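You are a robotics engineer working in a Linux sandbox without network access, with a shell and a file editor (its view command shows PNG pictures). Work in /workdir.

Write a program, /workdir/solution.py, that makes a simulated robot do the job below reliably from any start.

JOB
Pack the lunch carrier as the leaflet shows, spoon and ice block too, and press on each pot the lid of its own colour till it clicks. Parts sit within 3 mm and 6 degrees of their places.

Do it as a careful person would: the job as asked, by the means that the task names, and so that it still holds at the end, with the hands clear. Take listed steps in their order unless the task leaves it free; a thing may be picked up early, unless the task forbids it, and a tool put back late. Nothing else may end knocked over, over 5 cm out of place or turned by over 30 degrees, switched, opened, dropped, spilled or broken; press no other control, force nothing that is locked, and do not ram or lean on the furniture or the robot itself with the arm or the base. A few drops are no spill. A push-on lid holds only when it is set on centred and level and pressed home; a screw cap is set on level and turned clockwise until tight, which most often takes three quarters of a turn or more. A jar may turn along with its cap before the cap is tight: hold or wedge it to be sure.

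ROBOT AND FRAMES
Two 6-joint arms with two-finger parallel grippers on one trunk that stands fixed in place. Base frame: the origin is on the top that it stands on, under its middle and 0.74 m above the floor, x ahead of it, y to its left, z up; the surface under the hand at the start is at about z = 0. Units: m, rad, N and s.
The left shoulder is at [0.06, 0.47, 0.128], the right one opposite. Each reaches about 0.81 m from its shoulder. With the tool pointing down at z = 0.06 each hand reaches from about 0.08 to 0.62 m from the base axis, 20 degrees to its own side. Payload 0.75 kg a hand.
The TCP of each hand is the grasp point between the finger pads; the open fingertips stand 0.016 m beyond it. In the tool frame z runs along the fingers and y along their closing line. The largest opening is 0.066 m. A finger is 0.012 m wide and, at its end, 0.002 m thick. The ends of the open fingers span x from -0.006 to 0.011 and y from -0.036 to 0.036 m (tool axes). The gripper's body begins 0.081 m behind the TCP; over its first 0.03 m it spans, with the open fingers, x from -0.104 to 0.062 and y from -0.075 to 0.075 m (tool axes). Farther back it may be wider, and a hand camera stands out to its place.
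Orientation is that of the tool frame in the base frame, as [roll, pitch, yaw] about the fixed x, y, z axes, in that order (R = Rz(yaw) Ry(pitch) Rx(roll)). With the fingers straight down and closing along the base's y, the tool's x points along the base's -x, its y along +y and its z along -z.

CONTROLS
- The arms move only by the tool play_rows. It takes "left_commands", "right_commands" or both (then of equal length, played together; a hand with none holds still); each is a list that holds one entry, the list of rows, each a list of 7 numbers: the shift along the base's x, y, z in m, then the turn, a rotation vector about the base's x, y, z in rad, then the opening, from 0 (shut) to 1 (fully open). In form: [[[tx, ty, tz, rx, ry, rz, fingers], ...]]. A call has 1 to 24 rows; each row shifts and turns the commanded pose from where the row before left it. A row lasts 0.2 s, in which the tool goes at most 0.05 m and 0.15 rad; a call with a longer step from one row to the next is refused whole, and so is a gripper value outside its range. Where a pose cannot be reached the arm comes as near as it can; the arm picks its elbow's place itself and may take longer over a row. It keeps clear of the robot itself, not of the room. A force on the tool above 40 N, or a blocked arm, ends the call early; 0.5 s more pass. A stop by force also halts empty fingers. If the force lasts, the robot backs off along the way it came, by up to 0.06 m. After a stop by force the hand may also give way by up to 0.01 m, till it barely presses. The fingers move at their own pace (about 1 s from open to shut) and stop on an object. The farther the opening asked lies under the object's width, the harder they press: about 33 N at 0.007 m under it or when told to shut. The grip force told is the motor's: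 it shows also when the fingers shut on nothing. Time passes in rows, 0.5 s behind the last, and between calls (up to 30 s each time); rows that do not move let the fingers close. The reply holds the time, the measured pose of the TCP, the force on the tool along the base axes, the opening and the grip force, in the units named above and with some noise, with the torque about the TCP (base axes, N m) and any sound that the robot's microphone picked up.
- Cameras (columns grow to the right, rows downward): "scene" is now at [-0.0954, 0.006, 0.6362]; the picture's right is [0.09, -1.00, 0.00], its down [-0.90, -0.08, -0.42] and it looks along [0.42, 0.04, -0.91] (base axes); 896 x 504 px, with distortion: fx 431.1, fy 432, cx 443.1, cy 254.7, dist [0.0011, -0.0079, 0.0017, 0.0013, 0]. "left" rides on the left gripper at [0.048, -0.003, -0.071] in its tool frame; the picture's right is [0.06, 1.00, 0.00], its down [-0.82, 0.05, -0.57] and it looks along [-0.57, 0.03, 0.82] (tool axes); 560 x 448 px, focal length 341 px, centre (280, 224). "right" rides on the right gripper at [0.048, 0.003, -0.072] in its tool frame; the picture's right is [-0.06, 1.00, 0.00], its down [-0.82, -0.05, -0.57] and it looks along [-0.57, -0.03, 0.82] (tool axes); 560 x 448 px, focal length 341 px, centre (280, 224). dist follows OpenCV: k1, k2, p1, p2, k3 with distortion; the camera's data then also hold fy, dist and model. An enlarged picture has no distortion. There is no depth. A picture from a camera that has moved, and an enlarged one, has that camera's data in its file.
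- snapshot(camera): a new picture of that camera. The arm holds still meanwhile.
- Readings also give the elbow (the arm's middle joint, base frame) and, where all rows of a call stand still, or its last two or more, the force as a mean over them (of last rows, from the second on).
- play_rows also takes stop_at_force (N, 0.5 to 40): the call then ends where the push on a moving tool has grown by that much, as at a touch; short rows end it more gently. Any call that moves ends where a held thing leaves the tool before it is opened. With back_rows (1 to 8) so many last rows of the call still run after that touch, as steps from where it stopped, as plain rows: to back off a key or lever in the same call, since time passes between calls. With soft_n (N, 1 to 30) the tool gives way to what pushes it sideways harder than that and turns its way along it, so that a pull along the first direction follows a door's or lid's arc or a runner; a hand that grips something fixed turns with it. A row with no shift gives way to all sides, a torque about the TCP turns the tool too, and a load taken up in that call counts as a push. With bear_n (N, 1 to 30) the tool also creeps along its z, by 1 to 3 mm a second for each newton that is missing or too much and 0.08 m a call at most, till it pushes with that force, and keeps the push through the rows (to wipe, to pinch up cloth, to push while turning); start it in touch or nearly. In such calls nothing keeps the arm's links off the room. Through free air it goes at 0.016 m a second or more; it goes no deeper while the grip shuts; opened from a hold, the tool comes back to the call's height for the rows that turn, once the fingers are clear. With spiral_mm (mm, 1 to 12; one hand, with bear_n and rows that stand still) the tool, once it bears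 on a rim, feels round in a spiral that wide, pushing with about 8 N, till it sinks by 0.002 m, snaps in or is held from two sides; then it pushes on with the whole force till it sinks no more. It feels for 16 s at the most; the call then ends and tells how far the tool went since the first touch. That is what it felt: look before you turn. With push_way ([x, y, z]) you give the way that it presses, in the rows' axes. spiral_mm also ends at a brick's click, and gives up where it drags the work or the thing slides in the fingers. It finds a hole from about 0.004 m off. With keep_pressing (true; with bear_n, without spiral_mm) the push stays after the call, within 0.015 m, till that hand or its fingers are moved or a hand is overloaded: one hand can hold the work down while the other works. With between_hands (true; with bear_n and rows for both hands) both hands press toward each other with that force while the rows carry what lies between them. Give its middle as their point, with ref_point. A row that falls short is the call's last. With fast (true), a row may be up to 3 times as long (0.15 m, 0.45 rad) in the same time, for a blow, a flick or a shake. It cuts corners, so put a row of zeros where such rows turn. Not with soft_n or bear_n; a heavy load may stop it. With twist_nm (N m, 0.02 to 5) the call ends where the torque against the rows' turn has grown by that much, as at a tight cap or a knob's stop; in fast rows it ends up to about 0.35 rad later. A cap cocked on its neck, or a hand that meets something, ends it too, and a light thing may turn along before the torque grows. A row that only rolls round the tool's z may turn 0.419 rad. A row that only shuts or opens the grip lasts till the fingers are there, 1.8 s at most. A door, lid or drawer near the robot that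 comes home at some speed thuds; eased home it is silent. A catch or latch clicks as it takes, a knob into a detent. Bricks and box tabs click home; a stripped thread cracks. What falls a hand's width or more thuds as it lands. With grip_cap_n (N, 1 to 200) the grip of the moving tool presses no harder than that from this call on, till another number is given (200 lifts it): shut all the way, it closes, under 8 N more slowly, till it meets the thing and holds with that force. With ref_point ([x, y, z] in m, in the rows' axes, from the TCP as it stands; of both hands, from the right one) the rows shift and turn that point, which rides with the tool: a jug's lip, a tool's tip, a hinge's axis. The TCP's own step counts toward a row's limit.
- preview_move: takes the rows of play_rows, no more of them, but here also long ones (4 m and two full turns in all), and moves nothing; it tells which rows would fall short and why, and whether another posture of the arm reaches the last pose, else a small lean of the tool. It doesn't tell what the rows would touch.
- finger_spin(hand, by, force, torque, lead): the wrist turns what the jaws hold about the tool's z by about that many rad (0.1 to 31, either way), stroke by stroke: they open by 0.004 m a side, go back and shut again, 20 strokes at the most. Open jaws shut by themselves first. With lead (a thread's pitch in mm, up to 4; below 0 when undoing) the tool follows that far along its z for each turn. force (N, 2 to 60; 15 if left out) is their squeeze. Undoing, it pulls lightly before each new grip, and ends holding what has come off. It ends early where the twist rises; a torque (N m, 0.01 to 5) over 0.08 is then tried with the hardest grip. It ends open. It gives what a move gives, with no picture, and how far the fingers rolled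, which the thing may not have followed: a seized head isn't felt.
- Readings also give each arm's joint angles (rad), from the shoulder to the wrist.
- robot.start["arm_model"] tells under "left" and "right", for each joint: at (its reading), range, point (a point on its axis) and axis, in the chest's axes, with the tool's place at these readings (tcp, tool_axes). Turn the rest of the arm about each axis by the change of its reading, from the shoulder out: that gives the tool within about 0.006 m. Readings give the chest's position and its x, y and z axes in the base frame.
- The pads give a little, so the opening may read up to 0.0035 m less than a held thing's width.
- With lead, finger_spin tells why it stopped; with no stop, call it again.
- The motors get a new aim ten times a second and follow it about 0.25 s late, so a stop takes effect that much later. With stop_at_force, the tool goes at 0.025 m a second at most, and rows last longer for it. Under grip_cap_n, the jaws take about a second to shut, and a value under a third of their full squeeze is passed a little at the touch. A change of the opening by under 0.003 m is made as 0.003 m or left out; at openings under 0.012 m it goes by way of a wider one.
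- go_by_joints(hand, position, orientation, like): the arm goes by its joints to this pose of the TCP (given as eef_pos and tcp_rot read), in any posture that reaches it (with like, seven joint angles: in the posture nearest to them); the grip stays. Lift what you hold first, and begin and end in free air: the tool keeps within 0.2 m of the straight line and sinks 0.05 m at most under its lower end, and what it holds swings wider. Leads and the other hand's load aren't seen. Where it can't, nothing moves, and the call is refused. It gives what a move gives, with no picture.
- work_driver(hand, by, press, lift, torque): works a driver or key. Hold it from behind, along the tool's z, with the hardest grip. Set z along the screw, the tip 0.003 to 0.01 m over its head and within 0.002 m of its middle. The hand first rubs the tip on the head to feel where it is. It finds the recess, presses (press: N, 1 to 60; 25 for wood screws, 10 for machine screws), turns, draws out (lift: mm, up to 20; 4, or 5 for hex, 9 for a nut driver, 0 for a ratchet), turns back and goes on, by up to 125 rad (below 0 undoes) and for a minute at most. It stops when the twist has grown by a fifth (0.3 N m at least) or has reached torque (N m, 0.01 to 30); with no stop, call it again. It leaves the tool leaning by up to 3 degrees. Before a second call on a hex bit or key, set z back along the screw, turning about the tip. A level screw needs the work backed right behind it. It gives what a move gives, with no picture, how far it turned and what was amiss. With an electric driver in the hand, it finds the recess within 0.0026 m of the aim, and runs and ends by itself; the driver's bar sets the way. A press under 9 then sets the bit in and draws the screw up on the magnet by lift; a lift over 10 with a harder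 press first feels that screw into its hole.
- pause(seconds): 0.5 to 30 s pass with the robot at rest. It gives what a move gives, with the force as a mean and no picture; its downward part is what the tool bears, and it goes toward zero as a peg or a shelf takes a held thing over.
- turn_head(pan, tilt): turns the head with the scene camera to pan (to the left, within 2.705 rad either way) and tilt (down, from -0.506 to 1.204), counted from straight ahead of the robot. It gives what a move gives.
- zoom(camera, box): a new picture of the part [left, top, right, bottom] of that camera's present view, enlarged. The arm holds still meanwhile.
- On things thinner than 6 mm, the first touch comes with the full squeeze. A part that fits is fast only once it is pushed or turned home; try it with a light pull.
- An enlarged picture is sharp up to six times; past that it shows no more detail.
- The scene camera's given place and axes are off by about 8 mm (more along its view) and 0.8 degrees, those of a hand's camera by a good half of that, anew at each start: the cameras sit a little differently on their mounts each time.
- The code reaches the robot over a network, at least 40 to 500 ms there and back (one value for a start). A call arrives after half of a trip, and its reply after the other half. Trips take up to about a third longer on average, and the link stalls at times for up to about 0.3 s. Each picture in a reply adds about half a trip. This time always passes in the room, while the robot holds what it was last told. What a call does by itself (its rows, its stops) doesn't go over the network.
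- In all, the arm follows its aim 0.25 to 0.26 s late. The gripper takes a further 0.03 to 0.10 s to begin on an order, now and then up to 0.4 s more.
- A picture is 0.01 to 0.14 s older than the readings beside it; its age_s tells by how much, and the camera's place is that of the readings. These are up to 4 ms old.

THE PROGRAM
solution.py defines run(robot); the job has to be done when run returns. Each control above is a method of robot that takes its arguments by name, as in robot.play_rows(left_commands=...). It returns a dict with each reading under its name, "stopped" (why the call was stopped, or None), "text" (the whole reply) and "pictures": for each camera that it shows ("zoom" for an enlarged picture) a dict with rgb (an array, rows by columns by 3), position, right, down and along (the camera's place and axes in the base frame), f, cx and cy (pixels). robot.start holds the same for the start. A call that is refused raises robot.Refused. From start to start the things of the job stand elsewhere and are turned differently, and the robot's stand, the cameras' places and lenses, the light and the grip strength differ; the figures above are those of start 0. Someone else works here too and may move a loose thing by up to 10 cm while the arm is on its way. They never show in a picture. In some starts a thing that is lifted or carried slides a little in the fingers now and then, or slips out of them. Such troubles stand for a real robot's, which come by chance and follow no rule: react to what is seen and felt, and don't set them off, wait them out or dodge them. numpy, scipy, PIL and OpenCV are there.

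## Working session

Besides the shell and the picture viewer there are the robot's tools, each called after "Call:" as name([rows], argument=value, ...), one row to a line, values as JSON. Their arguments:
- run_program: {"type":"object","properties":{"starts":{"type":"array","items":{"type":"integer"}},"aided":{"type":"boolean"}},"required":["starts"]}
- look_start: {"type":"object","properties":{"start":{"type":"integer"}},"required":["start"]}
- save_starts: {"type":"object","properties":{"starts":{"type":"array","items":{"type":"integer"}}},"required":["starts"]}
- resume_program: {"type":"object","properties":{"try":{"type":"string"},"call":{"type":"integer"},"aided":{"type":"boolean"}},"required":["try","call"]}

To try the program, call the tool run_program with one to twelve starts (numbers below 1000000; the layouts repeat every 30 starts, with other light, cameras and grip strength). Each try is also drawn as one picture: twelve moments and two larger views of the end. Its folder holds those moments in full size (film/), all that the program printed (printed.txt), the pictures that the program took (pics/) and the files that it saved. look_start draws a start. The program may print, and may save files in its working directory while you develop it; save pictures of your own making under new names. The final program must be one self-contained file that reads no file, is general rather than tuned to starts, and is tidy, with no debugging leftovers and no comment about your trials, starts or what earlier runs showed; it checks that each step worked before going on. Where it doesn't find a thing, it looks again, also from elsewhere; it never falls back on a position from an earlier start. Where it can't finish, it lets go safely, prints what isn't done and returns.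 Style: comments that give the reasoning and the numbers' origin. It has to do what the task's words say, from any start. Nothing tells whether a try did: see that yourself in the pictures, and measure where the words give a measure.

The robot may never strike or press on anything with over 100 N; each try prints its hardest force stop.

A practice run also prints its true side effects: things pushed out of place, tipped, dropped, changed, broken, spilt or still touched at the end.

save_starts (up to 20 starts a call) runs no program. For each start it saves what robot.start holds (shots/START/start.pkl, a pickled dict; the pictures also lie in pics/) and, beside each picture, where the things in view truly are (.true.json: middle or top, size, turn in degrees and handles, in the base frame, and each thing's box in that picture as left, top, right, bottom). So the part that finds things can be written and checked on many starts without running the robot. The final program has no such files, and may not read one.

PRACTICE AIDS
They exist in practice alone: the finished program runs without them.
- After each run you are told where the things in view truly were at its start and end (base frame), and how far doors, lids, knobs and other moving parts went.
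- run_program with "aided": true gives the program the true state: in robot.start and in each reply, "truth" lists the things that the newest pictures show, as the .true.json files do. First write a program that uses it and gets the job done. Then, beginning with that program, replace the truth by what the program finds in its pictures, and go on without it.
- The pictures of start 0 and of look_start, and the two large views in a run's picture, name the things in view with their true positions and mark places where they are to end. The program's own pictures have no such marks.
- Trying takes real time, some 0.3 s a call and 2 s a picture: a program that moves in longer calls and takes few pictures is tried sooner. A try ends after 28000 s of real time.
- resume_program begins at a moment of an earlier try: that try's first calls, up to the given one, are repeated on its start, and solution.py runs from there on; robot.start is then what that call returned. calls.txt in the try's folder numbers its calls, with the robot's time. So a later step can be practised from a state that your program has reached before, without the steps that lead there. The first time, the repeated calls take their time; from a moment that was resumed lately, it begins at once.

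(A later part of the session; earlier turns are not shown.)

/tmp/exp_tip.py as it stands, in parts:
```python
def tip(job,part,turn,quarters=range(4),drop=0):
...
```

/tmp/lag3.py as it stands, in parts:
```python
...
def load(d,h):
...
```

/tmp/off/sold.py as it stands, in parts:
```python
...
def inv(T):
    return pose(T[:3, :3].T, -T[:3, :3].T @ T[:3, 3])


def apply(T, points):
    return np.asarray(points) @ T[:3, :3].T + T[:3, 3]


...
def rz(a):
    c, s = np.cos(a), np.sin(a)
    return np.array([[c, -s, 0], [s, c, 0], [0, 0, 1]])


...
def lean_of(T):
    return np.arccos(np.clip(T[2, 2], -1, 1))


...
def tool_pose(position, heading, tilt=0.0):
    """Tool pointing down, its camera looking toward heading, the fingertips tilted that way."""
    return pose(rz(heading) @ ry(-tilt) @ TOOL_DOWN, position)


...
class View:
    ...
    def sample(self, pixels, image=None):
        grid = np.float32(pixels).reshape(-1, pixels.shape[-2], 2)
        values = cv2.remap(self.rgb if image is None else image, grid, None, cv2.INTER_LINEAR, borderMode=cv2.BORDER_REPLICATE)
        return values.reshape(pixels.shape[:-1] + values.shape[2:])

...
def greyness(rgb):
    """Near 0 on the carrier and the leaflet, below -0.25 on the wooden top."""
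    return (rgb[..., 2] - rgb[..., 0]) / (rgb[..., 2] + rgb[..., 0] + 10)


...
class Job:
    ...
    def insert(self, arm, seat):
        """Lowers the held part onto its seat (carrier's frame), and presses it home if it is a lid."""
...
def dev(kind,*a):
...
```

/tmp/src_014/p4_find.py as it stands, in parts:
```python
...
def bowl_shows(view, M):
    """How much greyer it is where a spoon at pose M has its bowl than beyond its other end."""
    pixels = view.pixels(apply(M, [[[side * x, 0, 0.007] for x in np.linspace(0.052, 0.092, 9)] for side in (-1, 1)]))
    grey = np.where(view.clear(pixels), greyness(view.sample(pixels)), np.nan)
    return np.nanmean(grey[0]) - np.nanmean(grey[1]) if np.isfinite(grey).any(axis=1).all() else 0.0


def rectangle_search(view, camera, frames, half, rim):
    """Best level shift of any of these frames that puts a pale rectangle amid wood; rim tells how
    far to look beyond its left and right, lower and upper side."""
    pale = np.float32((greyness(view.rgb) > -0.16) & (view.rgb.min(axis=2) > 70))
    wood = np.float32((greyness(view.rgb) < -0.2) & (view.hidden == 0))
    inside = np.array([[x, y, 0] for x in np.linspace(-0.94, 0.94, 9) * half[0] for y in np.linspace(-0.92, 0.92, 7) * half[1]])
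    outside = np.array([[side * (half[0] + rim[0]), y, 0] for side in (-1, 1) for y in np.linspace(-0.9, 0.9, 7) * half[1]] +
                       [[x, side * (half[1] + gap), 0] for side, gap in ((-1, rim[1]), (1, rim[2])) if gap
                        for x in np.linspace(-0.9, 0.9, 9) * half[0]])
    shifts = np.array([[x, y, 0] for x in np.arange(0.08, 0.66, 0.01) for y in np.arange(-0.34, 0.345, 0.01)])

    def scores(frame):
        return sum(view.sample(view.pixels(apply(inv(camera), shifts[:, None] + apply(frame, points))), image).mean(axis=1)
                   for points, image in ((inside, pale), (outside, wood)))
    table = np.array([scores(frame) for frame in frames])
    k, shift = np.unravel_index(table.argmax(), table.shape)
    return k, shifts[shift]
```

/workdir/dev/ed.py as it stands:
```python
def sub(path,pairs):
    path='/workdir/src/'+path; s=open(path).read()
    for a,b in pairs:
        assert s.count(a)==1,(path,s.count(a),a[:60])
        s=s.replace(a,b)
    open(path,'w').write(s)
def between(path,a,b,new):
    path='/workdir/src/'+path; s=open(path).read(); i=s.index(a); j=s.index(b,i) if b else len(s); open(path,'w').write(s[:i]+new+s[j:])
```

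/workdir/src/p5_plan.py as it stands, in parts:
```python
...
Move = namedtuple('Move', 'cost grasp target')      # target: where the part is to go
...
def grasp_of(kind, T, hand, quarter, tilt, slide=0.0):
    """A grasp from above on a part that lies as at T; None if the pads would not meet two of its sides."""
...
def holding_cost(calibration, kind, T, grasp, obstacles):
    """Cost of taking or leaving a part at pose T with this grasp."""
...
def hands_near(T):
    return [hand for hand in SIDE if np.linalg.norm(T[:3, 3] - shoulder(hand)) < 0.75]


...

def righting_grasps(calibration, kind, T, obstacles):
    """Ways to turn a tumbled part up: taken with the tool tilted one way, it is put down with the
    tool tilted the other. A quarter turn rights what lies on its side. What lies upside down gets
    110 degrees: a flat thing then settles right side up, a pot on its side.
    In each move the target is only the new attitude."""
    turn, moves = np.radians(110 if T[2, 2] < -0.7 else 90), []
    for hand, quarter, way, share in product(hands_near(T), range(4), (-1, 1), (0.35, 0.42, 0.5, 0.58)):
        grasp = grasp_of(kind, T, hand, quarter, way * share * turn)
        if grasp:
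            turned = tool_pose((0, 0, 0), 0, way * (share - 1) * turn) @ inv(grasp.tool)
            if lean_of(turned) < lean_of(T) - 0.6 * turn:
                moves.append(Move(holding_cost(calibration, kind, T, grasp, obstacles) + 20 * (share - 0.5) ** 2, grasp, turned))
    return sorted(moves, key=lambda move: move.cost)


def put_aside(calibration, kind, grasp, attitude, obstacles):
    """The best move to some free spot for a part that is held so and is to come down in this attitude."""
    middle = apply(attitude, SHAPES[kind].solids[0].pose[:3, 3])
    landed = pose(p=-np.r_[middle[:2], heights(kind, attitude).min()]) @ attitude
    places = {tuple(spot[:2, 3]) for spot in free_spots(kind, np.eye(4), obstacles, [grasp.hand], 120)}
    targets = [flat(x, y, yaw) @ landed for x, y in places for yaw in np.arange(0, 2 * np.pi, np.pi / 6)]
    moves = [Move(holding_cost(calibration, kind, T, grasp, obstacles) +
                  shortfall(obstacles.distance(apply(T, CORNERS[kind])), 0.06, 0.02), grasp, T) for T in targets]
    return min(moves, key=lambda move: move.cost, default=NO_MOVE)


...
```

```bash
cd /workdir; cat src/p6_arm.py; cat dev/devtail.py dev/build.py dev/off.py dev/resume.py dev/rep.py; ls runs 2>/dev/null | head; ls
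```

```text
# ---------------------------------------------------------------- moving an arm

BRISK, STEADY, SLOW = 0.045, 0.012, 0.006      # lengths of a row


def trailing(hand, q):
    """By how much each joint trails its command, as measured in free air: a sag, which at the shoulder
    grows with the reach, and friction's play, which counts against the way the joint last turned."""
    reach = np.linalg.norm(forward(hand, q)[:2, 3] - shoulder(hand)[:2])
    return (np.array([0, 0.015 - 0.057 * reach, 0.011, 0, -0.023, 0]),
            np.array([0.0023, 0.004 + 0.017 * reach, 0.007, 0.0033, 0.0035, 0.003]))


class Arm:
    """Moves the tool to true poses: it undoes the learnt errors and leads each joint by what it trails."""

    def __init__(self, robot, hand, calibration):
        self.robot, self.hand, self.calibration = robot, hand, calibration
        self.slack = np.zeros(6)        # where in its play each joint is, from -1 to 1
        self.q, self.opening, self.snaps = None, FULL_OPENING, 0
        self.read(robot.start)
        # The camera's given place is a constant step away from where the tool's reading puts it.
        camera = forward(hand, self.q) @ HAND_CAMERA[hand]
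        self.picture_offset = robot.start['pictures'][hand]['position'] - camera[:3, 3]

    @property
    def tool(self):
        return self.calibration.true_tool(self.hand, self.q)

    def read(self, reply):
        roll, pitch, yaw = reply[self.hand + '_tcp_rot']
        self.note_reading(pose(rz(yaw) @ ry(pitch) @ rx(roll), reply[self.hand + '_eef_pos']))
        self.width, self.force = reply[self.hand + '_width'], np.array(reply[self.hand + '_contact_force'])
        self.snaps += any(word in reply.get('heard', '') for word in ('snap', 'click'))

    def note_reading(self, T):
        if self.q is not None:
            self.calibration.moved(self.hand, forward(self.hand, self.q), T)
        self.q = inverse(self.hand, T)

    def look(self):
        picture = dict(self.robot.snapshot(camera=self.hand)['pictures'][self.hand])
        picture['position'] = picture['position'] - self.picture_offset
        view = View(self.hand, picture, self.width)
        view.hide_fingers(self.calibration.mount(self.hand))
        before = self.q
        self.note_reading(view.read_pose @ inv(HAND_CAMERA[self.hand]))     # the joints creep on at rest
        self.slack = np.clip(self.slack + (before - self.q) / trailing(self.hand, self.q)[1], -1, 1)
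        return view

    def play(self, rows, **options):
        """Plays rows of shift and turn; tells why they were stopped, if they were."""
        for first in range(0, len(rows), 24):
            commands = [[*map(float, row), self.opening / FULL_OPENING] for row in rows[first:first + 24]]
            reply = self.robot.play_rows(**{self.hand + '_commands': [commands]}, **options)
            self.read(reply)
            if reply['stopped']:
                return reply['stopped']
        return None

    def command(self, q, slack):
        """The commanded pose under which the joints come to rest at q."""
        sag, play = trailing(self.hand, q)
        return forward(self.hand, q + sag + slack * play)

    def follow(self, way, step, **options):
        """Goes through these poses in rows no longer than step."""
        start, q, slack, rows = self.q, self.q, self.slack, []
        command = self.command(q, slack)
        for T in way:
            ahead = self.calibration.joints_for(self.hand, T)
            slack = slack + (np.sign(ahead - q) - slack) * np.minimum(1, np.abs(ahead - q) / 0.003)
            q = ahead
            for following in straight(command, self.command(q, slack), step):
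                rows.append(np.r_[following[:3, 3] - command[:3, 3], rotvec(following[:3, :3] @ command[:3, :3].T)])
                command = following
        stopped = self.play(rows + [np.zeros(6)], **options)
        if stopped:
            # A stop takes the command back along its way, mostly downward, to where the tool has got.
            command, (sag, play) = self.command(self.q, slack), trailing(self.hand, self.q)
            command[2, 3] = forward(self.hand, self.q)[2, 3]
            slack = (inverse(self.hand, command) - self.q - sag) / play
        elif len(way) <= 2:
            slack = slack + (self.q - start) / 0.002      # over a short way no joint turns back
        self.slack = np.clip(slack, -1, 1)
        dev('move', self.hand, q - self.q, self.miss(way[-1]), len(rows), stopped, self.force)  #DEV
        return stopped

    def go(self, way, step=BRISK):
        """As follow, through free air."""
        stopped = self.follow(way, step)
        if stopped or np.linalg.norm(self.miss(way[-1])[:3]) > 0.04:
            raise Trouble(stopped or f'the {self.hand} arm fell short')

    def go_straight(self, goal, step):
        self.go(straight(self.tool, goal, 0.02), step)

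    def feel(self, goal, force):
        """Goes slowly toward a pose till the push grows by this force."""
        self.follow(straight(self.tool, goal, 0.02), SLOW, stop_at_force=force)

    def lower(self, goal, force):
        """Feels its way down. Friction can feign a touch, so only a harder push that gets nowhere is one."""
        for extra in (0, 0, 3, 6, 6):
            before = self.tool[2, 3]
            self.feel(goal, force + extra)
            if self.miss(goal)[2] > -0.004 or (extra == 6 and before - self.tool[2, 3] < 0.001):
                break

    def seek(self):
        """From a touch on a rim, feels round for the hole and sinks into it."""
        self.play([np.zeros(6)], bear_n=8, spiral_mm=5, push_way=[0, 0, -1])
        self.slack = np.zeros(6)

    def miss(self, goal):
        """Shift and turn, in base axes, that the tool still lacks."""
        tool = self.tool
        return np.r_[goal[:3, 3] - tool[:3, 3], rotvec(goal[:3, :3] @ tool[:3, :3].T)]

    def settle(self, goal, within):
        """Creeps down to a pose till it is within so much sideways. Each correction also sinks a
        little, so that the shoulder, which has the most play, need not turn back."""
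        self.go_straight(raised(goal, 0.006), SLOW)
        for _ in range(6):
            miss = self.miss(goal)
            if np.hypot(*miss[:2]) < within and abs(miss[2]) < 0.004 and np.linalg.norm(miss[3:]) < 0.02:
                break
            self.go_straight(raised(goal, np.clip(-miss[2] - 0.002, -0.001, 0.003)), SLOW)

    def set_opening(self, opening):
        self.opening = opening
        self.play([np.zeros(6)] * 2)


import pickle as _pk, time as _tm, traceback as _tb, copy as _cp
_LOG=[]; _N=[0]; _TXT=open('dev.txt','w'); _PIC=[0]; _JOB=[None]; _TRUTH={}
np.set_printoptions(suppress=True,linewidth=200)
def _state():
    j=_JOB[0]
    if j is None or not hasattr(j,'parts'): return None
    s={k:v for k,v in j.__dict__.items() if k not in ('robot','arms','calibration','parts','held','grasp')}
    s['grasp']=tuple(j.grasp) if j.grasp else None; s['held']=j.parts.index(j.held) if j.held else None
    s['parts']=[{k:v for k,v in p.__dict__.items() if k!='shape'} for p in j.parts]; s['x'],s['P']=j.calibration.x,j.calibration.P
    s['arms']={h:{k:v for k,v in a.__dict__.items() if k not in ('robot','calibration')} for h,a in j.arms.items()}
    return _cp.deepcopy(s)
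def dev(kind,*a):
    if kind=='say': _TXT.write(f'[{_N[0]}] '+' '.join(str(x) for x in a)+'\n')
    elif kind=='mark': _LOG.append(('mark',_N[0],a[0],_state()))
    elif kind=='move':
        h,dq,miss,n,st,F=a; _LOG.append(('move',_N[0],)+a)
        _TXT.write(f'[{_N[0]}]   mv {h[0]} n{n} dq {np.round(dq*1e3).astype(int)} miss {np.round(miss[:3]*1e3,1)} {np.round(miss[3:]*1e3).astype(int)} F {F} {"STOP" if st else ""}\n')
    elif kind=='fit':
        name,v,mem,f,bl,exp=a; e=untwist(inv(exp)@f.pose)
        P=visible_outline(v,mem,f.pose,list(bl))[0] if f.count else np.zeros((0,3))
        _LOG.append(('fit',_N[0],name,v.pic,v.pixels(apply(f.pose,P)).astype(np.float32),f.share,f.count,f.pose,exp))
        _TXT.write(f'[{_N[0]}]   fit {name} pic{v.pic} {f.share:.2f} n{f.count} d {np.round(e[:3]*1e3,1) if f.count else ""} {np.round(e[3:]*1e3).astype(int) if f.count else ""}\n')
    _TXT.flush()
_View=View.__init__
def _vi(self,*a,**k):
    _View(self,*a,**k); self.pic=_PIC[0]
    _LOG.append(('view',_N[0],self.pic,self.camera,{x:y for x,y in a[1].items() if x!='rgb'},self.width,_state()))
View.__init__=_vi
_Job=Job.__init__
def _ji(self,*a): _Job(self,*a); _JOB[0]=self
Job.__init__=_ji
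def restore(j,s):
    s=_cp.deepcopy(s); j.calibration.x,j.calibration.P=s.pop('x'),s.pop('P'); j.parts=[]
    for d in s.pop('parts'):
        p=Part(d['kind'],d['colour'],d['well']); p.__dict__.update(d); j.parts.append(p)
    h=s.pop('held'); j.held=None if h is None else j.parts[h]; g=s.pop('grasp'); j.grasp=Grasp(*g) if g else None
    for h,d in s.pop('arms').items(): j.arms[h].__dict__.update(d)
    j.__dict__.update(s); return j
class _Robot:
    def __init__(s,r): s.r=r; s.start=r.start; s.Refused=r.Refused; _LOG.append(('start',0,s.strip(r.start)))
    def strip(s,r):
        r=dict(r); r['pictures']={k:{a:b for a,b in v.items() if a!='rgb'} for k,v in r.get('pictures',{}).items()}
        T=r.get('truth') or []
        for t in (T['things'] if isinstance(T,dict) else T):
            now=np.r_[np.array(t['centre'])*1e3,t.get('yaw',0),t.get('tilt',0)]; old=_TRUTH.get(t['name'])
            if old is not None and np.abs(now-old).max()>.9: _TXT.write(f'[{_N[0]}]   TRUE {t["name"]} {np.round(now).astype(int)}\n')
            _TRUTH[t['name']]=now
        r.pop('truth',None) if not T else None
        return r
    def __getattr__(s,name):
        def f(**k):
            _N[0]+=1; r=getattr(s.r,name)(**k); _PIC[0]+=len(r.get('pictures',{})); _LOG.append(('call',_N[0],name,k,s.strip(r)))
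            for l in r['text'].splitlines():
                if not l.startswith(('left','right','clock','chest','head','stops so','truth')) and name=='play_rows': _TXT.write(f'[{_N[0]}]   TEXT {l[:260].replace("; the commanded pose now lies on the row","#").split("#")[0]}\n')
            return r
        return f
_run=run
def run(robot):
    t=_tm.time(); c=_tm.process_time()
    try: _run(_Robot(robot))
    except Exception:
        _TXT.write(_tb.format_exc()); print(_tb.format_exc()[-600:])
    finally:
        _pk.dump(_LOG,open('log.pkl','wb')); _TXT.close(); print('real',round(_tm.time()-t),'cpu',round(_tm.process_time()-c),'pics',_PIC[0])
import glob,sys
def build(dev=True,out='/workdir/solution.py',tail=None):
    src=''.join(open(f).read() for f in sorted(glob.glob('/workdir/src/p*.py')))
    if not dev: src=''.join(l for l in src.splitlines(True) if '#DEV' not in l)
    if dev: src+='\n\n'+open('/workdir/dev/devtail.py').read()
    if tail: src+='\n\n'+open(tail).read()
    open(out,'w').write(src.rstrip('\n')+'\n')
if __name__=='__main__':
    build('final' not in sys.argv,tail=next((a for a in sys.argv[1:] if a.endswith('.py')),None))
    build(False,'/workdir/dev/sol.py')
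"""offline access to logged views with the job's state"""
import sys,os; sys.path.insert(0,'/workdir/dev')
import build; os.makedirs('/tmp/off',exist_ok=True); build.build(True,'/tmp/off/sold.py'); os.chdir('/tmp/off'); sys.path.insert(0,'/tmp/off')
import sold; from sold import *
import pickle,cv2
from show import rundir,files
from mont import mont
class Run:
    def __init__(s,name):
        s.name=name; s.d=rundir(name); s.L=pickle.load(open(s.d+'/log.pkl','rb')); s.fs=files(s.d)
        s.views={e[2]:e for e in s.L if e[0]=='view'}; s.fits={}
        for e in s.L:
            if e[0]=='fit': s.fits.setdefault(e[3],[]).append(e)
        s.calls={e[1]:e for e in s.L if e[0]=='call'}
    def truth(s,k):
        T=s.calls[s.views[k][1]][4].get('truth') or []
        return {t['name']:t for t in (T['things'] if isinstance(T,dict) else T)}
    def at(s,k):
        _,n,pic,cam,meta,width,state=s.views[k]
        class R: start=s.L[0][2]
        j=restore(Job(R()),state); sold._PIC[0]=k
        v=View(cam,dict(meta,rgb=cv2.imread(s.fs[k-1])[...,::-1].copy()),width)
        if cam!='scene': v.hide_fingers(j.calibration.mount(cam))
        sold._LOG.clear(); return j,v
def lastfits(): return [e for e in sold._LOG if e[0]=='fit']
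def draw(v,w=420,text=''):
    im=np.uint8(np.clip(v.rgb,0,255))[...,::-1].copy(); sc=w/im.shape[1]; im=cv2.resize(im,None,fx=sc,fy=sc,interpolation=cv2.INTER_AREA); last={e[2]:e for e in lastfits()}
    for j,e in enumerate(last.values()):
        col=[(255,255,0),(255,0,255),(0,255,0)][j%3]
        for p in e[4][::2]:
            if np.abs(p).max()<5000: cv2.circle(im,tuple(np.round(((p+.5)*sc-.5)*16).astype(int)),12,col,-1,cv2.LINE_AA,4)
        if j<4: cv2.putText(im,f'{e[2]} {e[5]:.2f}',(34,14+14*j),0,.42,col,1)
    cv2.putText(im,str(v.pic),(2,14),0,.45,(0,255,255),1); cv2.putText(im,text,(2,im.shape[0]-6),0,.45,(0,255,255),1); return im
def show(ims,cols=4): mont(ims,cols,out='/workdir/dev/a.png')
"""resume.py RUN CALL [exp.py] : solution.py that restores the job's state logged at CALL (a mark, else a view) and goes on"""
import sys; sys.path.insert(0,'/workdir/dev')
import pickle,base64,build
from show import rundir
L=pickle.load(open(rundir(sys.argv[1])+'/log.pkl','rb')); n=int(sys.argv[2])
st=[e[-1] for e in L if e[0]=='mark' and e[1]==n] or [e[-1] for e in L if e[0]=='view' and e[1]==n]
start=next((e[2] for e in L if e[0]=='start0'),L[0][2])
blob=base64.b64encode(pickle.dumps((start,st[-1]))).decode()
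t=f'''
import base64 as _b64
def _run(robot):
    robot.start,s=_pk.loads(_b64.b64decode("{blob}")); _LOG.append(('start0',0,robot.start))
    job=restore(Job(robot),s); experiment(job)
def experiment(job): job.do()
'''+(open(sys.argv[3]).read() if len(sys.argv)>3 else '')
open('/tmp/tail.py','w').write(t); build.build(True,tail='/tmp/tail.py')
"""short report of runs: troubles, outcome by the logged truth, notable events"""
import sys,glob,pickle,re,numpy as np
NAME={'orange':'carrot pot','green':'pea pot','purple':'plum pot','yellow':'mango pot','red':'beetroot pot'}
def things(r):
    T=r.get('truth') or []
    return T['things'] if isinstance(T,dict) else T
for d in sorted(glob.glob('/workdir/runs/'+sys.argv[1]+'*'),key=lambda s:int(s.split('start')[-1])):
    txt=open(d+'/dev.txt').read().splitlines(); print('==',d.split('/')[-1],txt[-1].split()[0],'moves',sum('MOVE' in l for l in txt),'downs',sum('] hover' in l for l in txt),'seeks',sum('since the first' in l for l in txt),'snaps',sum('heard: snap' in l for l in txt))
    for l in txt:
        if 'TROUBLE' in l or 'Error' in l or ('heard' in l and 'snap' not in l) or ('TEXT' in l and not re.search('as much as was asked|snap|first touch|sank and bears',l)): print('  ',l[:170])
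002_start1
004_start0
005_start0
005_start4
006_start4
007_start4
008_start4
009_start4
010_start1
010_start4
dev
pics
runs
shots
solution.py
src
start0
```

```bash
cd /workdir; ls runs; cat /tmp/exp_tip.py; for s in 8 14 11; do ls runs/016_start$s/pics | wc -l; tail -12 runs/016_start$s/dev.txt | cut -c1-200; done; cat dev/show.py dev/mont.py dev/show2.py
```

```text
002_start1
004_start0
005_start0
005_start4
006_start4
007_start4
008_start4
009_start4
010_start1
010_start4
011_start1
012_start1
012_start2
012_start3
012_start5
012_start6
012_start7
013_start1
013_start2
013_start3
014_start10
014_start11
014_start12
014_start13
014_start14
014_start15
014_start8
014_start9
015_start13
016_start11
016_start14
016_start8
def tip(job,part,turn,quarters=range(4),drop=0):
    ob=job.obstacles(part); moves=[]
    for hand,q,way,t in product(hands_near(part.pose),quarters,(-1,1),(.6,.75,.9)):
        g=grasp_of(part.kind,part.pose,hand,q,way*t)
        if g: moves.append(Move(holding_cost(job.calibration,part.kind,part.pose,g,ob)+2*abs(t-turn/2),g,tool_pose((0,0,0),0,way*(t-turn))@inv(g.tool)))
    m=min(moves,key=lambda m:m.cost)
    if drop:
        ts=[flat(x,y,yaw,drop)@m.target for x,y in {tuple(s[:2,3]) for s in free_spots(part.kind,np.eye(4),ob,[m.grasp.hand],150)} for yaw in np.arange(0,6.2,.52)]
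        ts=[pose(p=(0,0,0))@pose(p=-m.target[:3,3]*0)@T for T in ts]
        T=min(ts,key=lambda T:strain(job.calibration.joints_for(m.grasp.hand,T@m.grasp.tool))+shortfall(ob.distance(apply(raised(T,-drop),CORNERS[part.kind])),.09,.02)+crowding(m.grasp.hand,job.calibration.joints_for(m.grasp.hand,T@m.grasp.tool),T@m.grasp.tool,.066,ob)); a=Move(0,m.grasp,T)
    else: a=put_aside(job.calibration,part.kind,m.grasp,m.target,ob)
    dev('say','TIP',str(part),m.grasp.hand,round(m.cost,1),round(a.cost,1),a.target[:3,3].round(3))
    if m.cost>10 or a.cost>10: return
    arm=job.take_over(m.grasp.hand); job.pick(arm,part,m.grasp)
    if drop:
        job.travel(arm,raised(a.target,.06)@inv(job.in_hand)); arm.go_straight(a.target@inv(job.in_hand),STEADY); job.held=None; arm.set_opening(.066); part.pose=flat(*a.target[:2,3])
        arm.go_straight(raised(arm.tool,.06),STEADY)
    else:
        try: job.set_down(arm,a.target)
        except Trouble as e: dev('say','T',e)
def shoot(job,parts):
    for arm in job.arms.values(): job.park(arm)
    v=job.scene_view(); out=[]
    for p in parts:
        z=job.enlarged(v,p.pose[:3,3]+ring(.06,.06,0)); out.append(cv2.resize(np.uint8(z.rgb)[...,::-1],(448,252)))
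    while len(out)%3: out.append(out[-1]*0)
    cv2.imwrite('tip.png',np.vstack([np.hstack(out[k:k+3]) for k in range(0,len(out),3)]))
def _run(robot):
    job=Job(robot); job.survey(); P=job.parts; done=[]
    for k,turn,qs,drop in ((0,1.57,range(4),0),(1,1.57,range(4),0),(2,2.5,range(4),.085),(5,1.92,range(4),0),(6,1.92,range(4),0),(7,1.57,range(4),0),(10,2.1,range(4),0),(11,1.57,(1,3) if robot.start['left_eef_pos'][0]*1e4%2<1 else (0,2),0)):
        try: tip(job,P[k],turn,qs,drop); done.append(P[k])
        except Trouble as e:
            dev('say','TROUBLE',e)
            for arm in job.arms.values(): arm.set_opening(.066)
            job.held=None
    shoot(job,[p for p in done if p.pose is not None]); dev('mark','end')
74
[104]   TEXT stopped in row 7 (left hand): the force on the tool changed by as much as was asked
[104]   mv l n6 dq [  2  13  -1  10  -9 -14] miss [-0.4 -1.4 -4.1] [ 0  4 -4] F [ 0.3 -0.8  1.2] STOP
[105]   TRUE ice block [121  96  25  60  90]
[105]   TEXT stopped in row 3 (left hand): the force on the tool changed by as much as was asked
[105]   mv l n2 dq [ 1  8  0  0 -9 -1] miss [-0.7 -0.1 -3.7] [ 7  5 -3] F [ 0.2 -1.   1.4] STOP
[106]   TRUE ice block [121  96  25 150  90]
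[107]   mv l n10 dq [  0 -13  -2  -3   1  -3] miss [-0.4 -0.4  3.7] [-12  10   5] F [ 0.4 -1.9 -3.7] 
[108]   fit blue ice block pic26 0.51 n44 d [ 5.9 -1.5 -1. ] [   5   -3 -134]
[108]   fit blue ice block pic26 0.37 n46 d [ 3.8  3.6 -1.9] [  3  -7 -68]
[108] T the blue ice block does not stand where it was put
[109]   mv l n2 dq [ 2 -2  1  0 -1  3] miss [0.7 0.1 0.4] [1 0 0] F [ 0.6 -1.4 -4.6] 
[111]   mv l n30 dq [12  2  2  4 12 33] miss [-3.1  3.7 -1.1] [  2  16 -21] F [-3.8 -1.2 -2.8] 
74
[100]   mv l n16 dq [  4  10  -5 -25  11  18] miss [ 2.4 -1.5  1. ] [-21  -3  -2] F [-3.8 -1.4 -2. ] 
[101]   TRUE ice block [ 447  356   98 -150   85]
[101]   fit held blue ice block pic25 1.00 n152 d [ 0.   5.7 -4.2] [80  0  0]
[102]   TRUE ice block [ 445  358   38 -150   90]
[102]   mv l n8 dq [  0   6   0 -20  -1  22] miss [ 1.9 -0.1 -0.6] [ -4 -10   3] F [ 1.1 -0.7  1.6] 
[103]   TRUE ice block [ 449  359   12 -150   90]
[103]   mv l n6 dq [-1  6  2  2 -1  4] miss [-1.6 -0.4 -2.7] [ 2  5 -5] F [-0.1 -0.3  6.4] 
[105]   mv l n10 dq [ 3  8 -7  0 -3  2] miss [ 2.1  2.2 -1.2] [ 3 -1  3] F [ 3.9  1.9 -2.6] 
[106]   fit blue ice block pic26 0.11 n10 d [ 0.2  1.9 -0.4] [1 0 0]
[106] T the blue ice block does not stand where it was put
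[107]   mv l n4 dq [ 1 -8 10  3  4 -2] miss [-3.7 -1.4 -0.2] [-2  5 -3] F [ 0.   0.7 -3.9] 
[108]   mv l n20 dq [ 6 -1  2  3 22 -5] miss [-4.9  1.7 -0.3] [ 0 22 11] F [-3.4 -1.3 -2.4] 
54
[64]   mv l n40 dq [  1   4  10 -39  -5  32] miss [-1.5 -1.9 -0.4] [-20  11   4] F [-2.2  1.2 -0.7] 
[65]   fit held blue ice block pic16 0.99 n105 d [ 0.  -0.5 -0.3] [7 0 1]
[66]   TRUE ice block [151  95  37 150  90]
[66]   mv l n8 dq [ -7   8  -7 -15   0  13] miss [-1.1 -4.   0.3] [-10   0  -4] F [ 0.8 -0.4  1.4] 
[67]   TRUE ice block [149  90  12 150  90]
[67]   TEXT stopped in row 7 (left hand): the force on the tool changed by as much as was asked
[67]   mv l n6 dq [ 2 10 -3  5  1  1] miss [ 0.4  0.7 -3.1] [ 7  3 -3] F [ 0.6 -0.2  0.6] STOP
[69]   mv l n9 dq [  3 -13  -1  13  11  -5] miss [-0.7  1.6  3.7] [ -2  -4 -10] F [ 2.4 -2.6 -2.7] 
[70]   fit blue ice block pic17 0.09 n10 d [ 0.   5.2 -1.2] [5 1 6]
[70] T the blue ice block does not stand where it was put
[71]   mv l n4 dq [ -9 -11   7   2  -9 -10] miss [-2.6 -0.1  0.8] [ 3 -4  3] F [-1.  -0.4 -3.7] 
[72]   mv l n22 dq [12  3 -1 -1  9 -2] miss [-1.5  3.  -0.8] [-2 12 14] F [-2.9 -0.2 -4. ] 
"""show.py RUN cols width pic... : pictures with the fitted outlines"""
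import sys; sys.path.insert(0,'/workdir/dev')
import pickle,glob,os,cv2,numpy as np
from mont import mont
def rundir(run): return sorted(glob.glob(f'/workdir/runs/{run}') or glob.glob(f'/workdir/runs/{run}*'))[0]
def files(d): return [f for f in sorted(glob.glob(d+'/pics/*.png'),key=lambda f:(int(os.path.basename(f).split('_')[0]),f)) if not os.path.basename(f).startswith('000_')]
if __name__=='__main__':
    d=rundir(sys.argv[1]); L=pickle.load(open(d+'/log.pkl','rb')); fs=files(d); ims=[]; w=int(sys.argv[3])
    for a in sys.argv[4:]:
      for k in (range(int(a.split('-')[0]),int(a.split('-')[1])+1) if '-' in a else [int(a)]):
        im=cv2.imread(fs[k-1]); sc=w/im.shape[1]; im=cv2.resize(im,None,fx=sc,fy=sc,interpolation=cv2.INTER_AREA if sc<1 else cv2.INTER_CUBIC)
        last={}
        for e in L:
            if e[0]=='fit' and e[3]==k: last[e[2]]=e
        for j,e in enumerate(last.values()):
            col=[(255,255,0),(255,0,255),(0,255,0)][j%3]
            for p in e[4][::2]:
                if np.abs(p).max()<5000: cv2.circle(im,tuple(np.round(((p+.5)*sc-.5)*16).astype(int)),12,col,-1,cv2.LINE_AA,4)
            cv2.putText(im,f'{e[2]} {e[5]:.2f}',(34,14+14*j),0,.42,col,1)
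        cv2.putText(im,str(k),(2,14),0,.45,(0,255,255),1); ims.append(im)
    mont(ims,int(sys.argv[2]),out='/workdir/dev/a.png')
import cv2,numpy as np,sys,os
def mont(files,cols,w=None,out='dev/a.png',label=True):
    ims=[]
    for f in files:
        im=cv2.imread(f) if isinstance(f,str) else f
        if w: im=cv2.resize(im,(w,int(round(im.shape[0]*w/im.shape[1]))),interpolation=cv2.INTER_AREA)
        im=im.copy()
        if label and isinstance(f,str): cv2.putText(im,os.path.basename(f)[:-4],(4,16),0,0.55,(0,255,255),1)
        ims.append(im)
    H=max(i.shape[0] for i in ims); Wd=max(i.shape[1] for i in ims)
    rows=(len(ims)+cols-1)//cols
    sh=np.zeros((rows*H,cols*Wd,3),np.uint8)
    for k,im in enumerate(ims): sh[k//cols*H:k//cols*H+im.shape[0],k%cols*Wd:k%cols*Wd+im.shape[1]]=im
    cv2.imwrite(out,sh)
if __name__=='__main__':
    import glob
    d=sys.argv[1]; cols=int(sys.argv[2]); w=int(sys.argv[3])
    mont([sorted(glob.glob(f'{d}/pics/{int(n):03d}_*.png'))[0] for n in sys.argv[4:]],cols,w)
"""show2.py cols width RUN:pic,pic ... (several runs)"""
import sys,subprocess; sys.path.insert(0,'/workdir/dev')
import pickle,cv2,numpy as np
from show import rundir,files
from mont import mont
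ims=[]; w=int(sys.argv[2])
for a in sys.argv[3:]:
    run,ks=a.split(':'); d=rundir(run if '_' not in run or 'start' in run else run.replace('_','_start')); L=pickle.load(open(d+'/log.pkl','rb')); fs=files(d)
    for k in map(int,ks.split(',')):
        im=cv2.imread(fs[k-1]); sc=w/im.shape[1]; im=cv2.resize(im,None,fx=sc,fy=sc,interpolation=cv2.INTER_AREA if sc<1 else cv2.INTER_CUBIC); last={}
        for e in L:
            if e[0]=='fit' and e[3]==k and (e[2] not in last or e[2]=='carrier' or e[5]>last[e[2]][5]): last[e[2]]=e
        for j,e in enumerate(last.values()):
            col=[(255,255,0),(255,0,255),(0,255,0)][j%3]
            for p in e[4][::2]:
                if np.abs(p).max()<5000: cv2.circle(im,tuple(np.round(((p+.5)*sc-.5)*16).astype(int)),12,col,-1,cv2.LINE_AA,4)
            if j<3: cv2.putText(im,f'{e[2]} {e[5]:.2f}',(4,14+14*j),0,.42,col,1)
        cv2.putText(im,f'{run}:{k}',(2,im.shape[0]-6),0,.45,(0,255,255),1); ims.append(im)
mont(ims,int(sys.argv[1]),out='/workdir/dev/a.png')
```

```bash
cd /workdir; python - <<'E'
import cv2,numpy as np
ims=[cv2.imread(f'runs/016_start{s}/tip.png') for s in (8,14,11)]
print([i.shape for i in ims])
im=np.vstack(ims); im=cv2.resize(im,None,fx=.75,fy=.75,interpolation=cv2.INTER_AREA); cv2.imwrite('dev/a.png',im)
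E
ls runs/016_start8/pics | tail -20
```

```text
[(756, 1344, 3), (756, 1344, 3), (504, 1344, 3)]
130_left.json
130_left.png
136_left.json
136_left.png
141_scene.json
141_scene.png
142_zoom.json
142_zoom.png
143_zoom.json
143_zoom.png
144_zoom.json
144_zoom.png
145_zoom.json
145_zoom.png
146_zoom.json
146_zoom.png
147_zoom.json
147_zoom.png
148_zoom.json
148_zoom.png
```

View /workdir/dev/a.png

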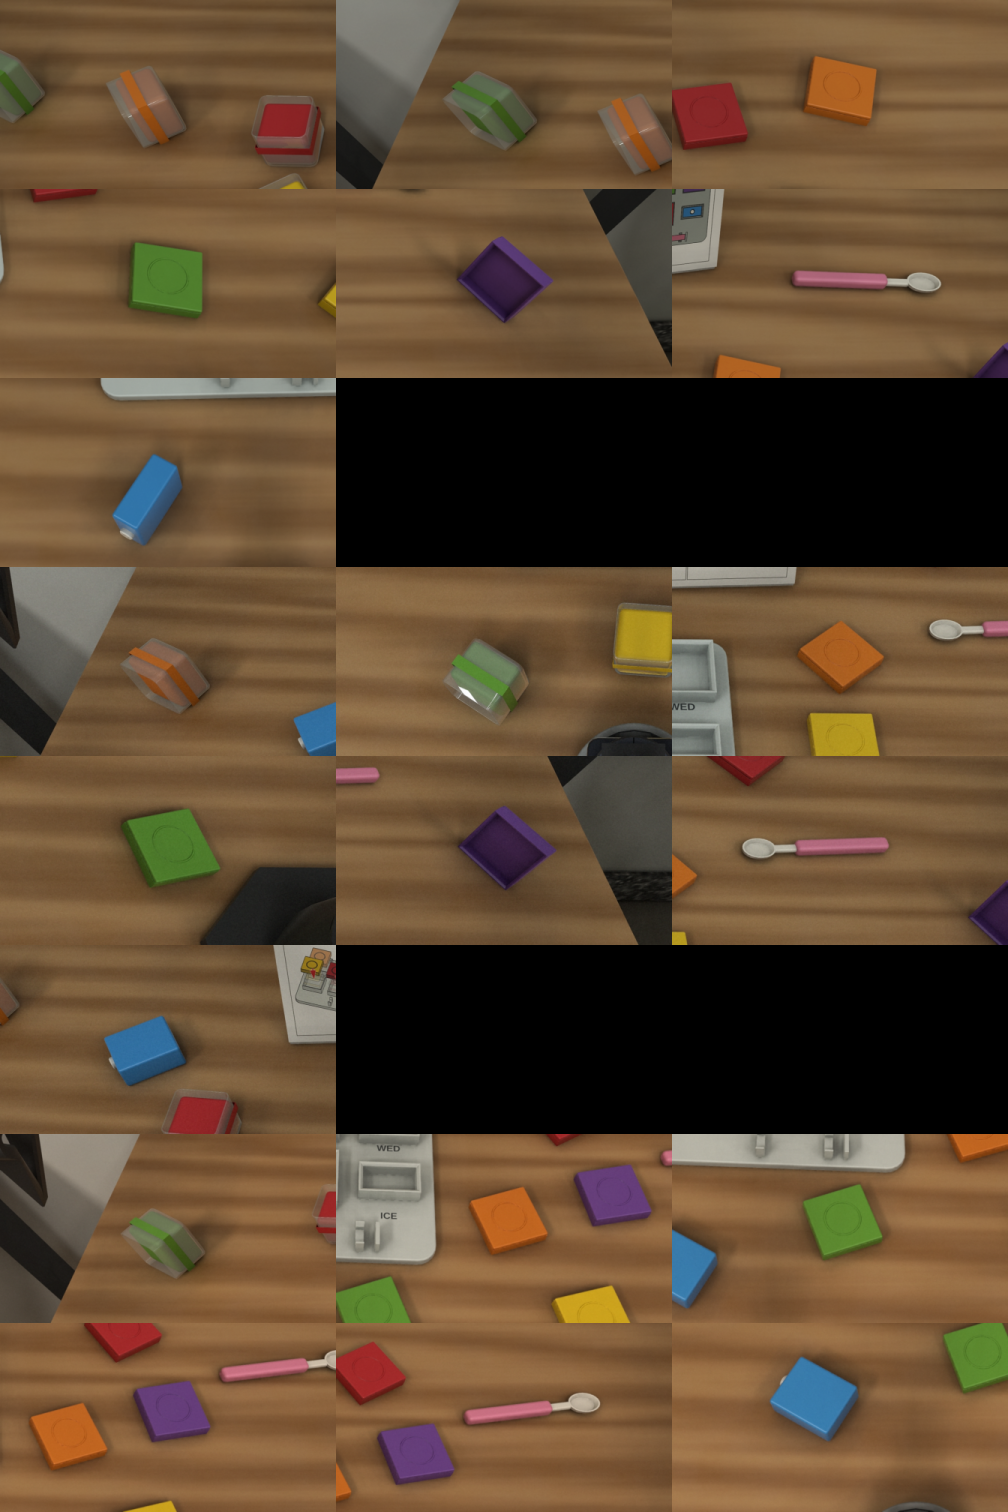

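```bash
cd /workdir; cat > /tmp/ed1.py <<'E'
import sys; sys.path.insert(0,'/workdir/dev')
from ed import sub,between
between('/workdir/src/p5_plan.py','def righting_grasps','def put_aside','''def righting_grasps(calibration, kind, T, obstacles):
    """Ways to give a tumbled part a quarter turn toward upright: taken with the tool tilted one way,
    it is put down with the tool tilted the other. In each move the target is only the new attitude."""
    moves = []
    for hand, quarter, way, tilt in product(hands_near(T), range(4), (-1, 1), np.radians([31, 38, 45, 52])):
        grasp = grasp_of(kind, T, hand, quarter, way * tilt)
        if grasp:
            turned = tool_pose((0, 0, 0), 0, way * (tilt - np.pi / 2)) @ inv(grasp.tool)
            if lean_of(turned) < lean_of(T) - 1:
                moves.append(Move(holding_cost(calibration, kind, T, grasp, obstacles) + 8 * (tilt - np.pi / 4) ** 2, grasp, turned))
    return sorted(moves, key=lambda move: move.cost)


''')
sub('/workdir/src/p4_find.py',[('def rectangle_search','''def top_mark(view, M, kind):
    """Whether what tells a part's top from its bottom shows where pose M has it: 1 if so, -1 if it
    is missing there, 0 if it is out of sight."""
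    eye = inv(M)[:3, 3]

    def seen(points, normal):
        """Mean colour of each row of points on a face; None if that face is turned away or covered."""
        pixels = view.pixels(apply(M, points))
        clear = view.clear(pixels).all(axis=0)
        if clear.mean() > 0.3 and (eye - points[0, 0]) @ normal > 0.15 * np.linalg.norm(eye):
            return view.sample(pixels)[:, clear].mean(axis=1)
        return None

    def circles(radii, z):
        return np.array([[[r * np.cos(a), r * np.sin(a), z] for a in np.linspace(0, 6.1, 36)] for r in radii])
    evidence = 0
    if kind == 'spoon':
        evidence = bowl_shows(view, M)
    elif kind == 'ice block':
        # Its cap is white.
        colours = seen(circles([0.002], 0.0635), (0, 0, 1))
        evidence = 0 if colours is None else 0.2 - abs(greyness(colours[0]))
    elif kind == 'lid':
        # A round groove, 15 mm in radius, is some 5 to 14 % darker than the top beside it.
        colours = seen(circles([0.0128, 0.0172, 0.0145, 0.015, 0.0155], 0.0134), (0, 0, 1))
        if colours is not None:
            levels = np.log(colours.sum(axis=1))
            evidence = levels[:2].mean() - levels[2:].min() - 0.02
            dev('tell', evidence + 0.02)  #DEV
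    else:
        # Through the wall, the food's colour is nearer to the band's than the empty top's is.
        for R in (rz(side * np.pi / 2) for side in range(4)):
            rows = np.array([[[0.024, y, z] for y in np.linspace(-0.014, 0.014, 9)] for z in (0.0242, 0.007, 0.0414)])
            colours = seen(rows @ R.T, R[:, 0])
            if colours is not None:
                band, low, high = colours / colours.sum(axis=1, keepdims=True)
                evidence += (np.linalg.norm(high - band) - np.linalg.norm(low - band)) * (eye @ R[:, 0])
        dev('tell', evidence / np.linalg.norm(eye))  #DEV
    return np.sign(evidence)


def rectangle_search''')])
E
python /tmp/ed1.py; cat dev/ed.py; grep -n "fit blue ice" runs/014_start9/dev.txt | tail -12; grep -n "TRUE ice" runs/014_start9/dev.txt | tail; python - <<'E'
import pickle
L=pickle.load(open('/workdir/runs/016_start8/log.pkl','rb'))
c=[e for e in L if e[0]=='call'][-1]; print(c[4]['truth'] if 'truth' in c[4] else None)
E
```

```text
def sub(path,pairs):
    path='/workdir/src/'+path; s=open(path).read()
    for a,b in pairs:
        assert s.count(a)==1,(path,s.count(a),a[:60])
        s=s.replace(a,b)
    open(path,'w').write(s)
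def between(path,a,b,new):
    path='/workdir/src/'+path; s=open(path).read(); i=s.index(a); j=s.index(b,i) if b else len(s); open(path,'w').write(s[:i]+new+s[j:])
566:[313]   fit blue ice block pic70 1.00 n106 d [3.3 1.8 0. ] [ 0  0 22]
569:[316]   fit blue ice block pic71 1.00 n140 d [ 0.1  0.3 -0. ] [0 1 0]
582:[326]   fit blue ice block pic73 0.64 n66 d [ 0.4  1.1 -1.4] [  0   1 -49]
585:[329]   fit blue ice block pic74 0.53 n77 d [ 6.5  0.  -2.3] [0 2 2]
586:[329]   fit blue ice block pic74 0.51 n74 d [ 3.  -0.5 -1.9] [ 0  2 23]
594:[337]   fit blue ice block pic76 0.75 n85 d [ 9.4  1.9 -1.7] [ -1  -4 -68]
597:[340]   fit blue ice block pic77 0.73 n98 d [-0.1 -0.3 -1.6] [ 3 -1 11]
759:[407]   TRUE ice block [ 233 -125   51  110   91]
762:[408]   TRUE ice block [ 233 -125   51  108   91]
765:[409]   TRUE ice block [ 233 -125   51  102   91]
770:[410]   TRUE ice block [ 234 -128   49   85   97]
774:[411]   TRUE ice block [ 244 -124   99   83   95]
776:[412]   TRUE ice block [ 243 -121  117   86   96]
778:[413]   TRUE ice block [335 472 216   5  83]
779:[414]   TRUE ice block [323 503 224  12  82]
783:[417]   TRUE ice block [335 347  25 -18  90]
788:[418]   TRUE ice block [335 347  25 -23  90]
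[{'name': 'lunch carrier', 'centre': [0.327, 0.023, 0.014], 'size': [0.25, 0.204, 0.027], 'yaw': -89.0, 'tilt': 0, 'foot_top_z': [0.0, 0.027]}, {'name': 'carrot pot', 'centre': [0.479, 0.393, 0.025], 'size': [0.05, 0.05, 0.044], 'yaw': 121.0, 'tilt': 90, 'foot_top_z': [0.0, 0.05]}, {'name': 'pea pot', 'centre': [0.512, 0.542, 0.025], 'size': [0.05, 0.05, 0.044], 'yaw': 61.0, 'tilt': 90, 'foot_top_z': [0.0, 0.05]}, {'name': 'plum pot', 'centre': [0.094, -0.25, 0.025], 'size': [0.05, 0.05, 0.044], 'yaw': -88.0, 'tilt': 90, 'foot_top_z': [0.0, 0.05]}, {'name': 'mango pot', 'centre': [0.352, 0.242, 0.022], 'size': [0.05, 0.05, 0.044], 'yaw': 121.0, 'tilt': 0, 'foot_top_z': [0.0, 0.044]}, {'name': 'beetroot pot', 'centre': [0.449, 0.255, 0.022], 'size': [0.05, 0.05, 0.044], 'yaw': -2.0, 'tilt': 0, 'foot_top_z': [0.0, 0.044]}, {'name': 'ice block', 'centre': [0.121, 0.096, 0.025], 'size': [0.05, 0.024, 0.064], 'yaw': 150.0, 'tilt': 90, 'foot_top_z': [0.0, 0.05]}, {'name': 'feeding spoon', 'centre': [0.5, -0.425, 0.006], 'size': [0.142, 0.024, 0.012], 'yaw': 86.0, 'tilt': 0, 'foot_top_z': [0.0, 0.012]}, {'name': 'orange pot lid', 'centre': [0.372, -0.282, 0.007], 'size': [0.056, 0.056, 0.013], 'yaw': -107.0, 'tilt': 0, 'foot_top_z': [0.0, 0.013]}, {'name': 'green pot lid', 'centre': [0.234, -0.236, 0.007], 'size': [0.056, 0.056, 0.013], 'yaw': 79.0, 'tilt': 0, 'foot_top_z': [0.0, 0.013]}, {'name': 'purple pot lid', 'centre': [0.358, -0.51, 0.028], 'size': [0.056, 0.056, 0.013], 'yaw': 30.0, 'tilt': 90, 'foot_top_z': [0.0, 0.056]}, {'name': 'yellow pot lid', 'centre': [0.211, -0.399, 0.007], 'size': [0.056, 0.056, 0.013], 'yaw': 44.0, 'tilt': 0, 'foot_top_z': [0.0, 0.013]}, {'name': 'red pot lid', 'centre': [0.346, -0.159, 0.007], 'size': [0.056, 0.056, 0.013], 'yaw': 8.0, 'tilt':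 0, 'foot_top_z': [0.0, 0.013]}]Traceback (most recent call last):
  File "/tmp/ed1.py", line 3, in <module>
    between('/workdir/src/p5_plan.py','def righting_grasps','def put_aside','''def righting_grasps(calibration, kind, T, obstacles):
    ~~~~~~~^^^^^^^^^^^^^^^^^^^^^^^^^^^^^^^^^^^^^^^^^^^^^^^^^^^^^^^^^^^^^^^^^^^^^^^^^^^^^^^^^^^^^^^^^^^^^^^^^^^^^^^^^^^^^^^^^^^^^^^^^
        """Ways to give a tumbled part a quarter turn toward upright: taken with the tool tilted one way,
        ^^^^^^^^^^^^^^^^^^^^^^^^^^^^^^^^^^^^^^^^^^^^^^^^^^^^^^^^^^^^^^^^^^^^^^^^^^^^^^^^^^^^^^^^^^^^^^^^^
    ...<10 lines>...
    
    
    ''')
    ^^^^
  File "/workdir/dev/ed.py", line 8, in between
    path='/workdir/src/'+path; s=open(path).read(); i=s.index(a); j=s.index(b,i) if b else len(s); open(path,'w').write(s[:i]+new+s[j:])
                                 ~~~~^^^^^^
FileNotFoundError: [Errno 2] No such file or directory: '/workdir/src//workdir/src/p5_plan.py'
```

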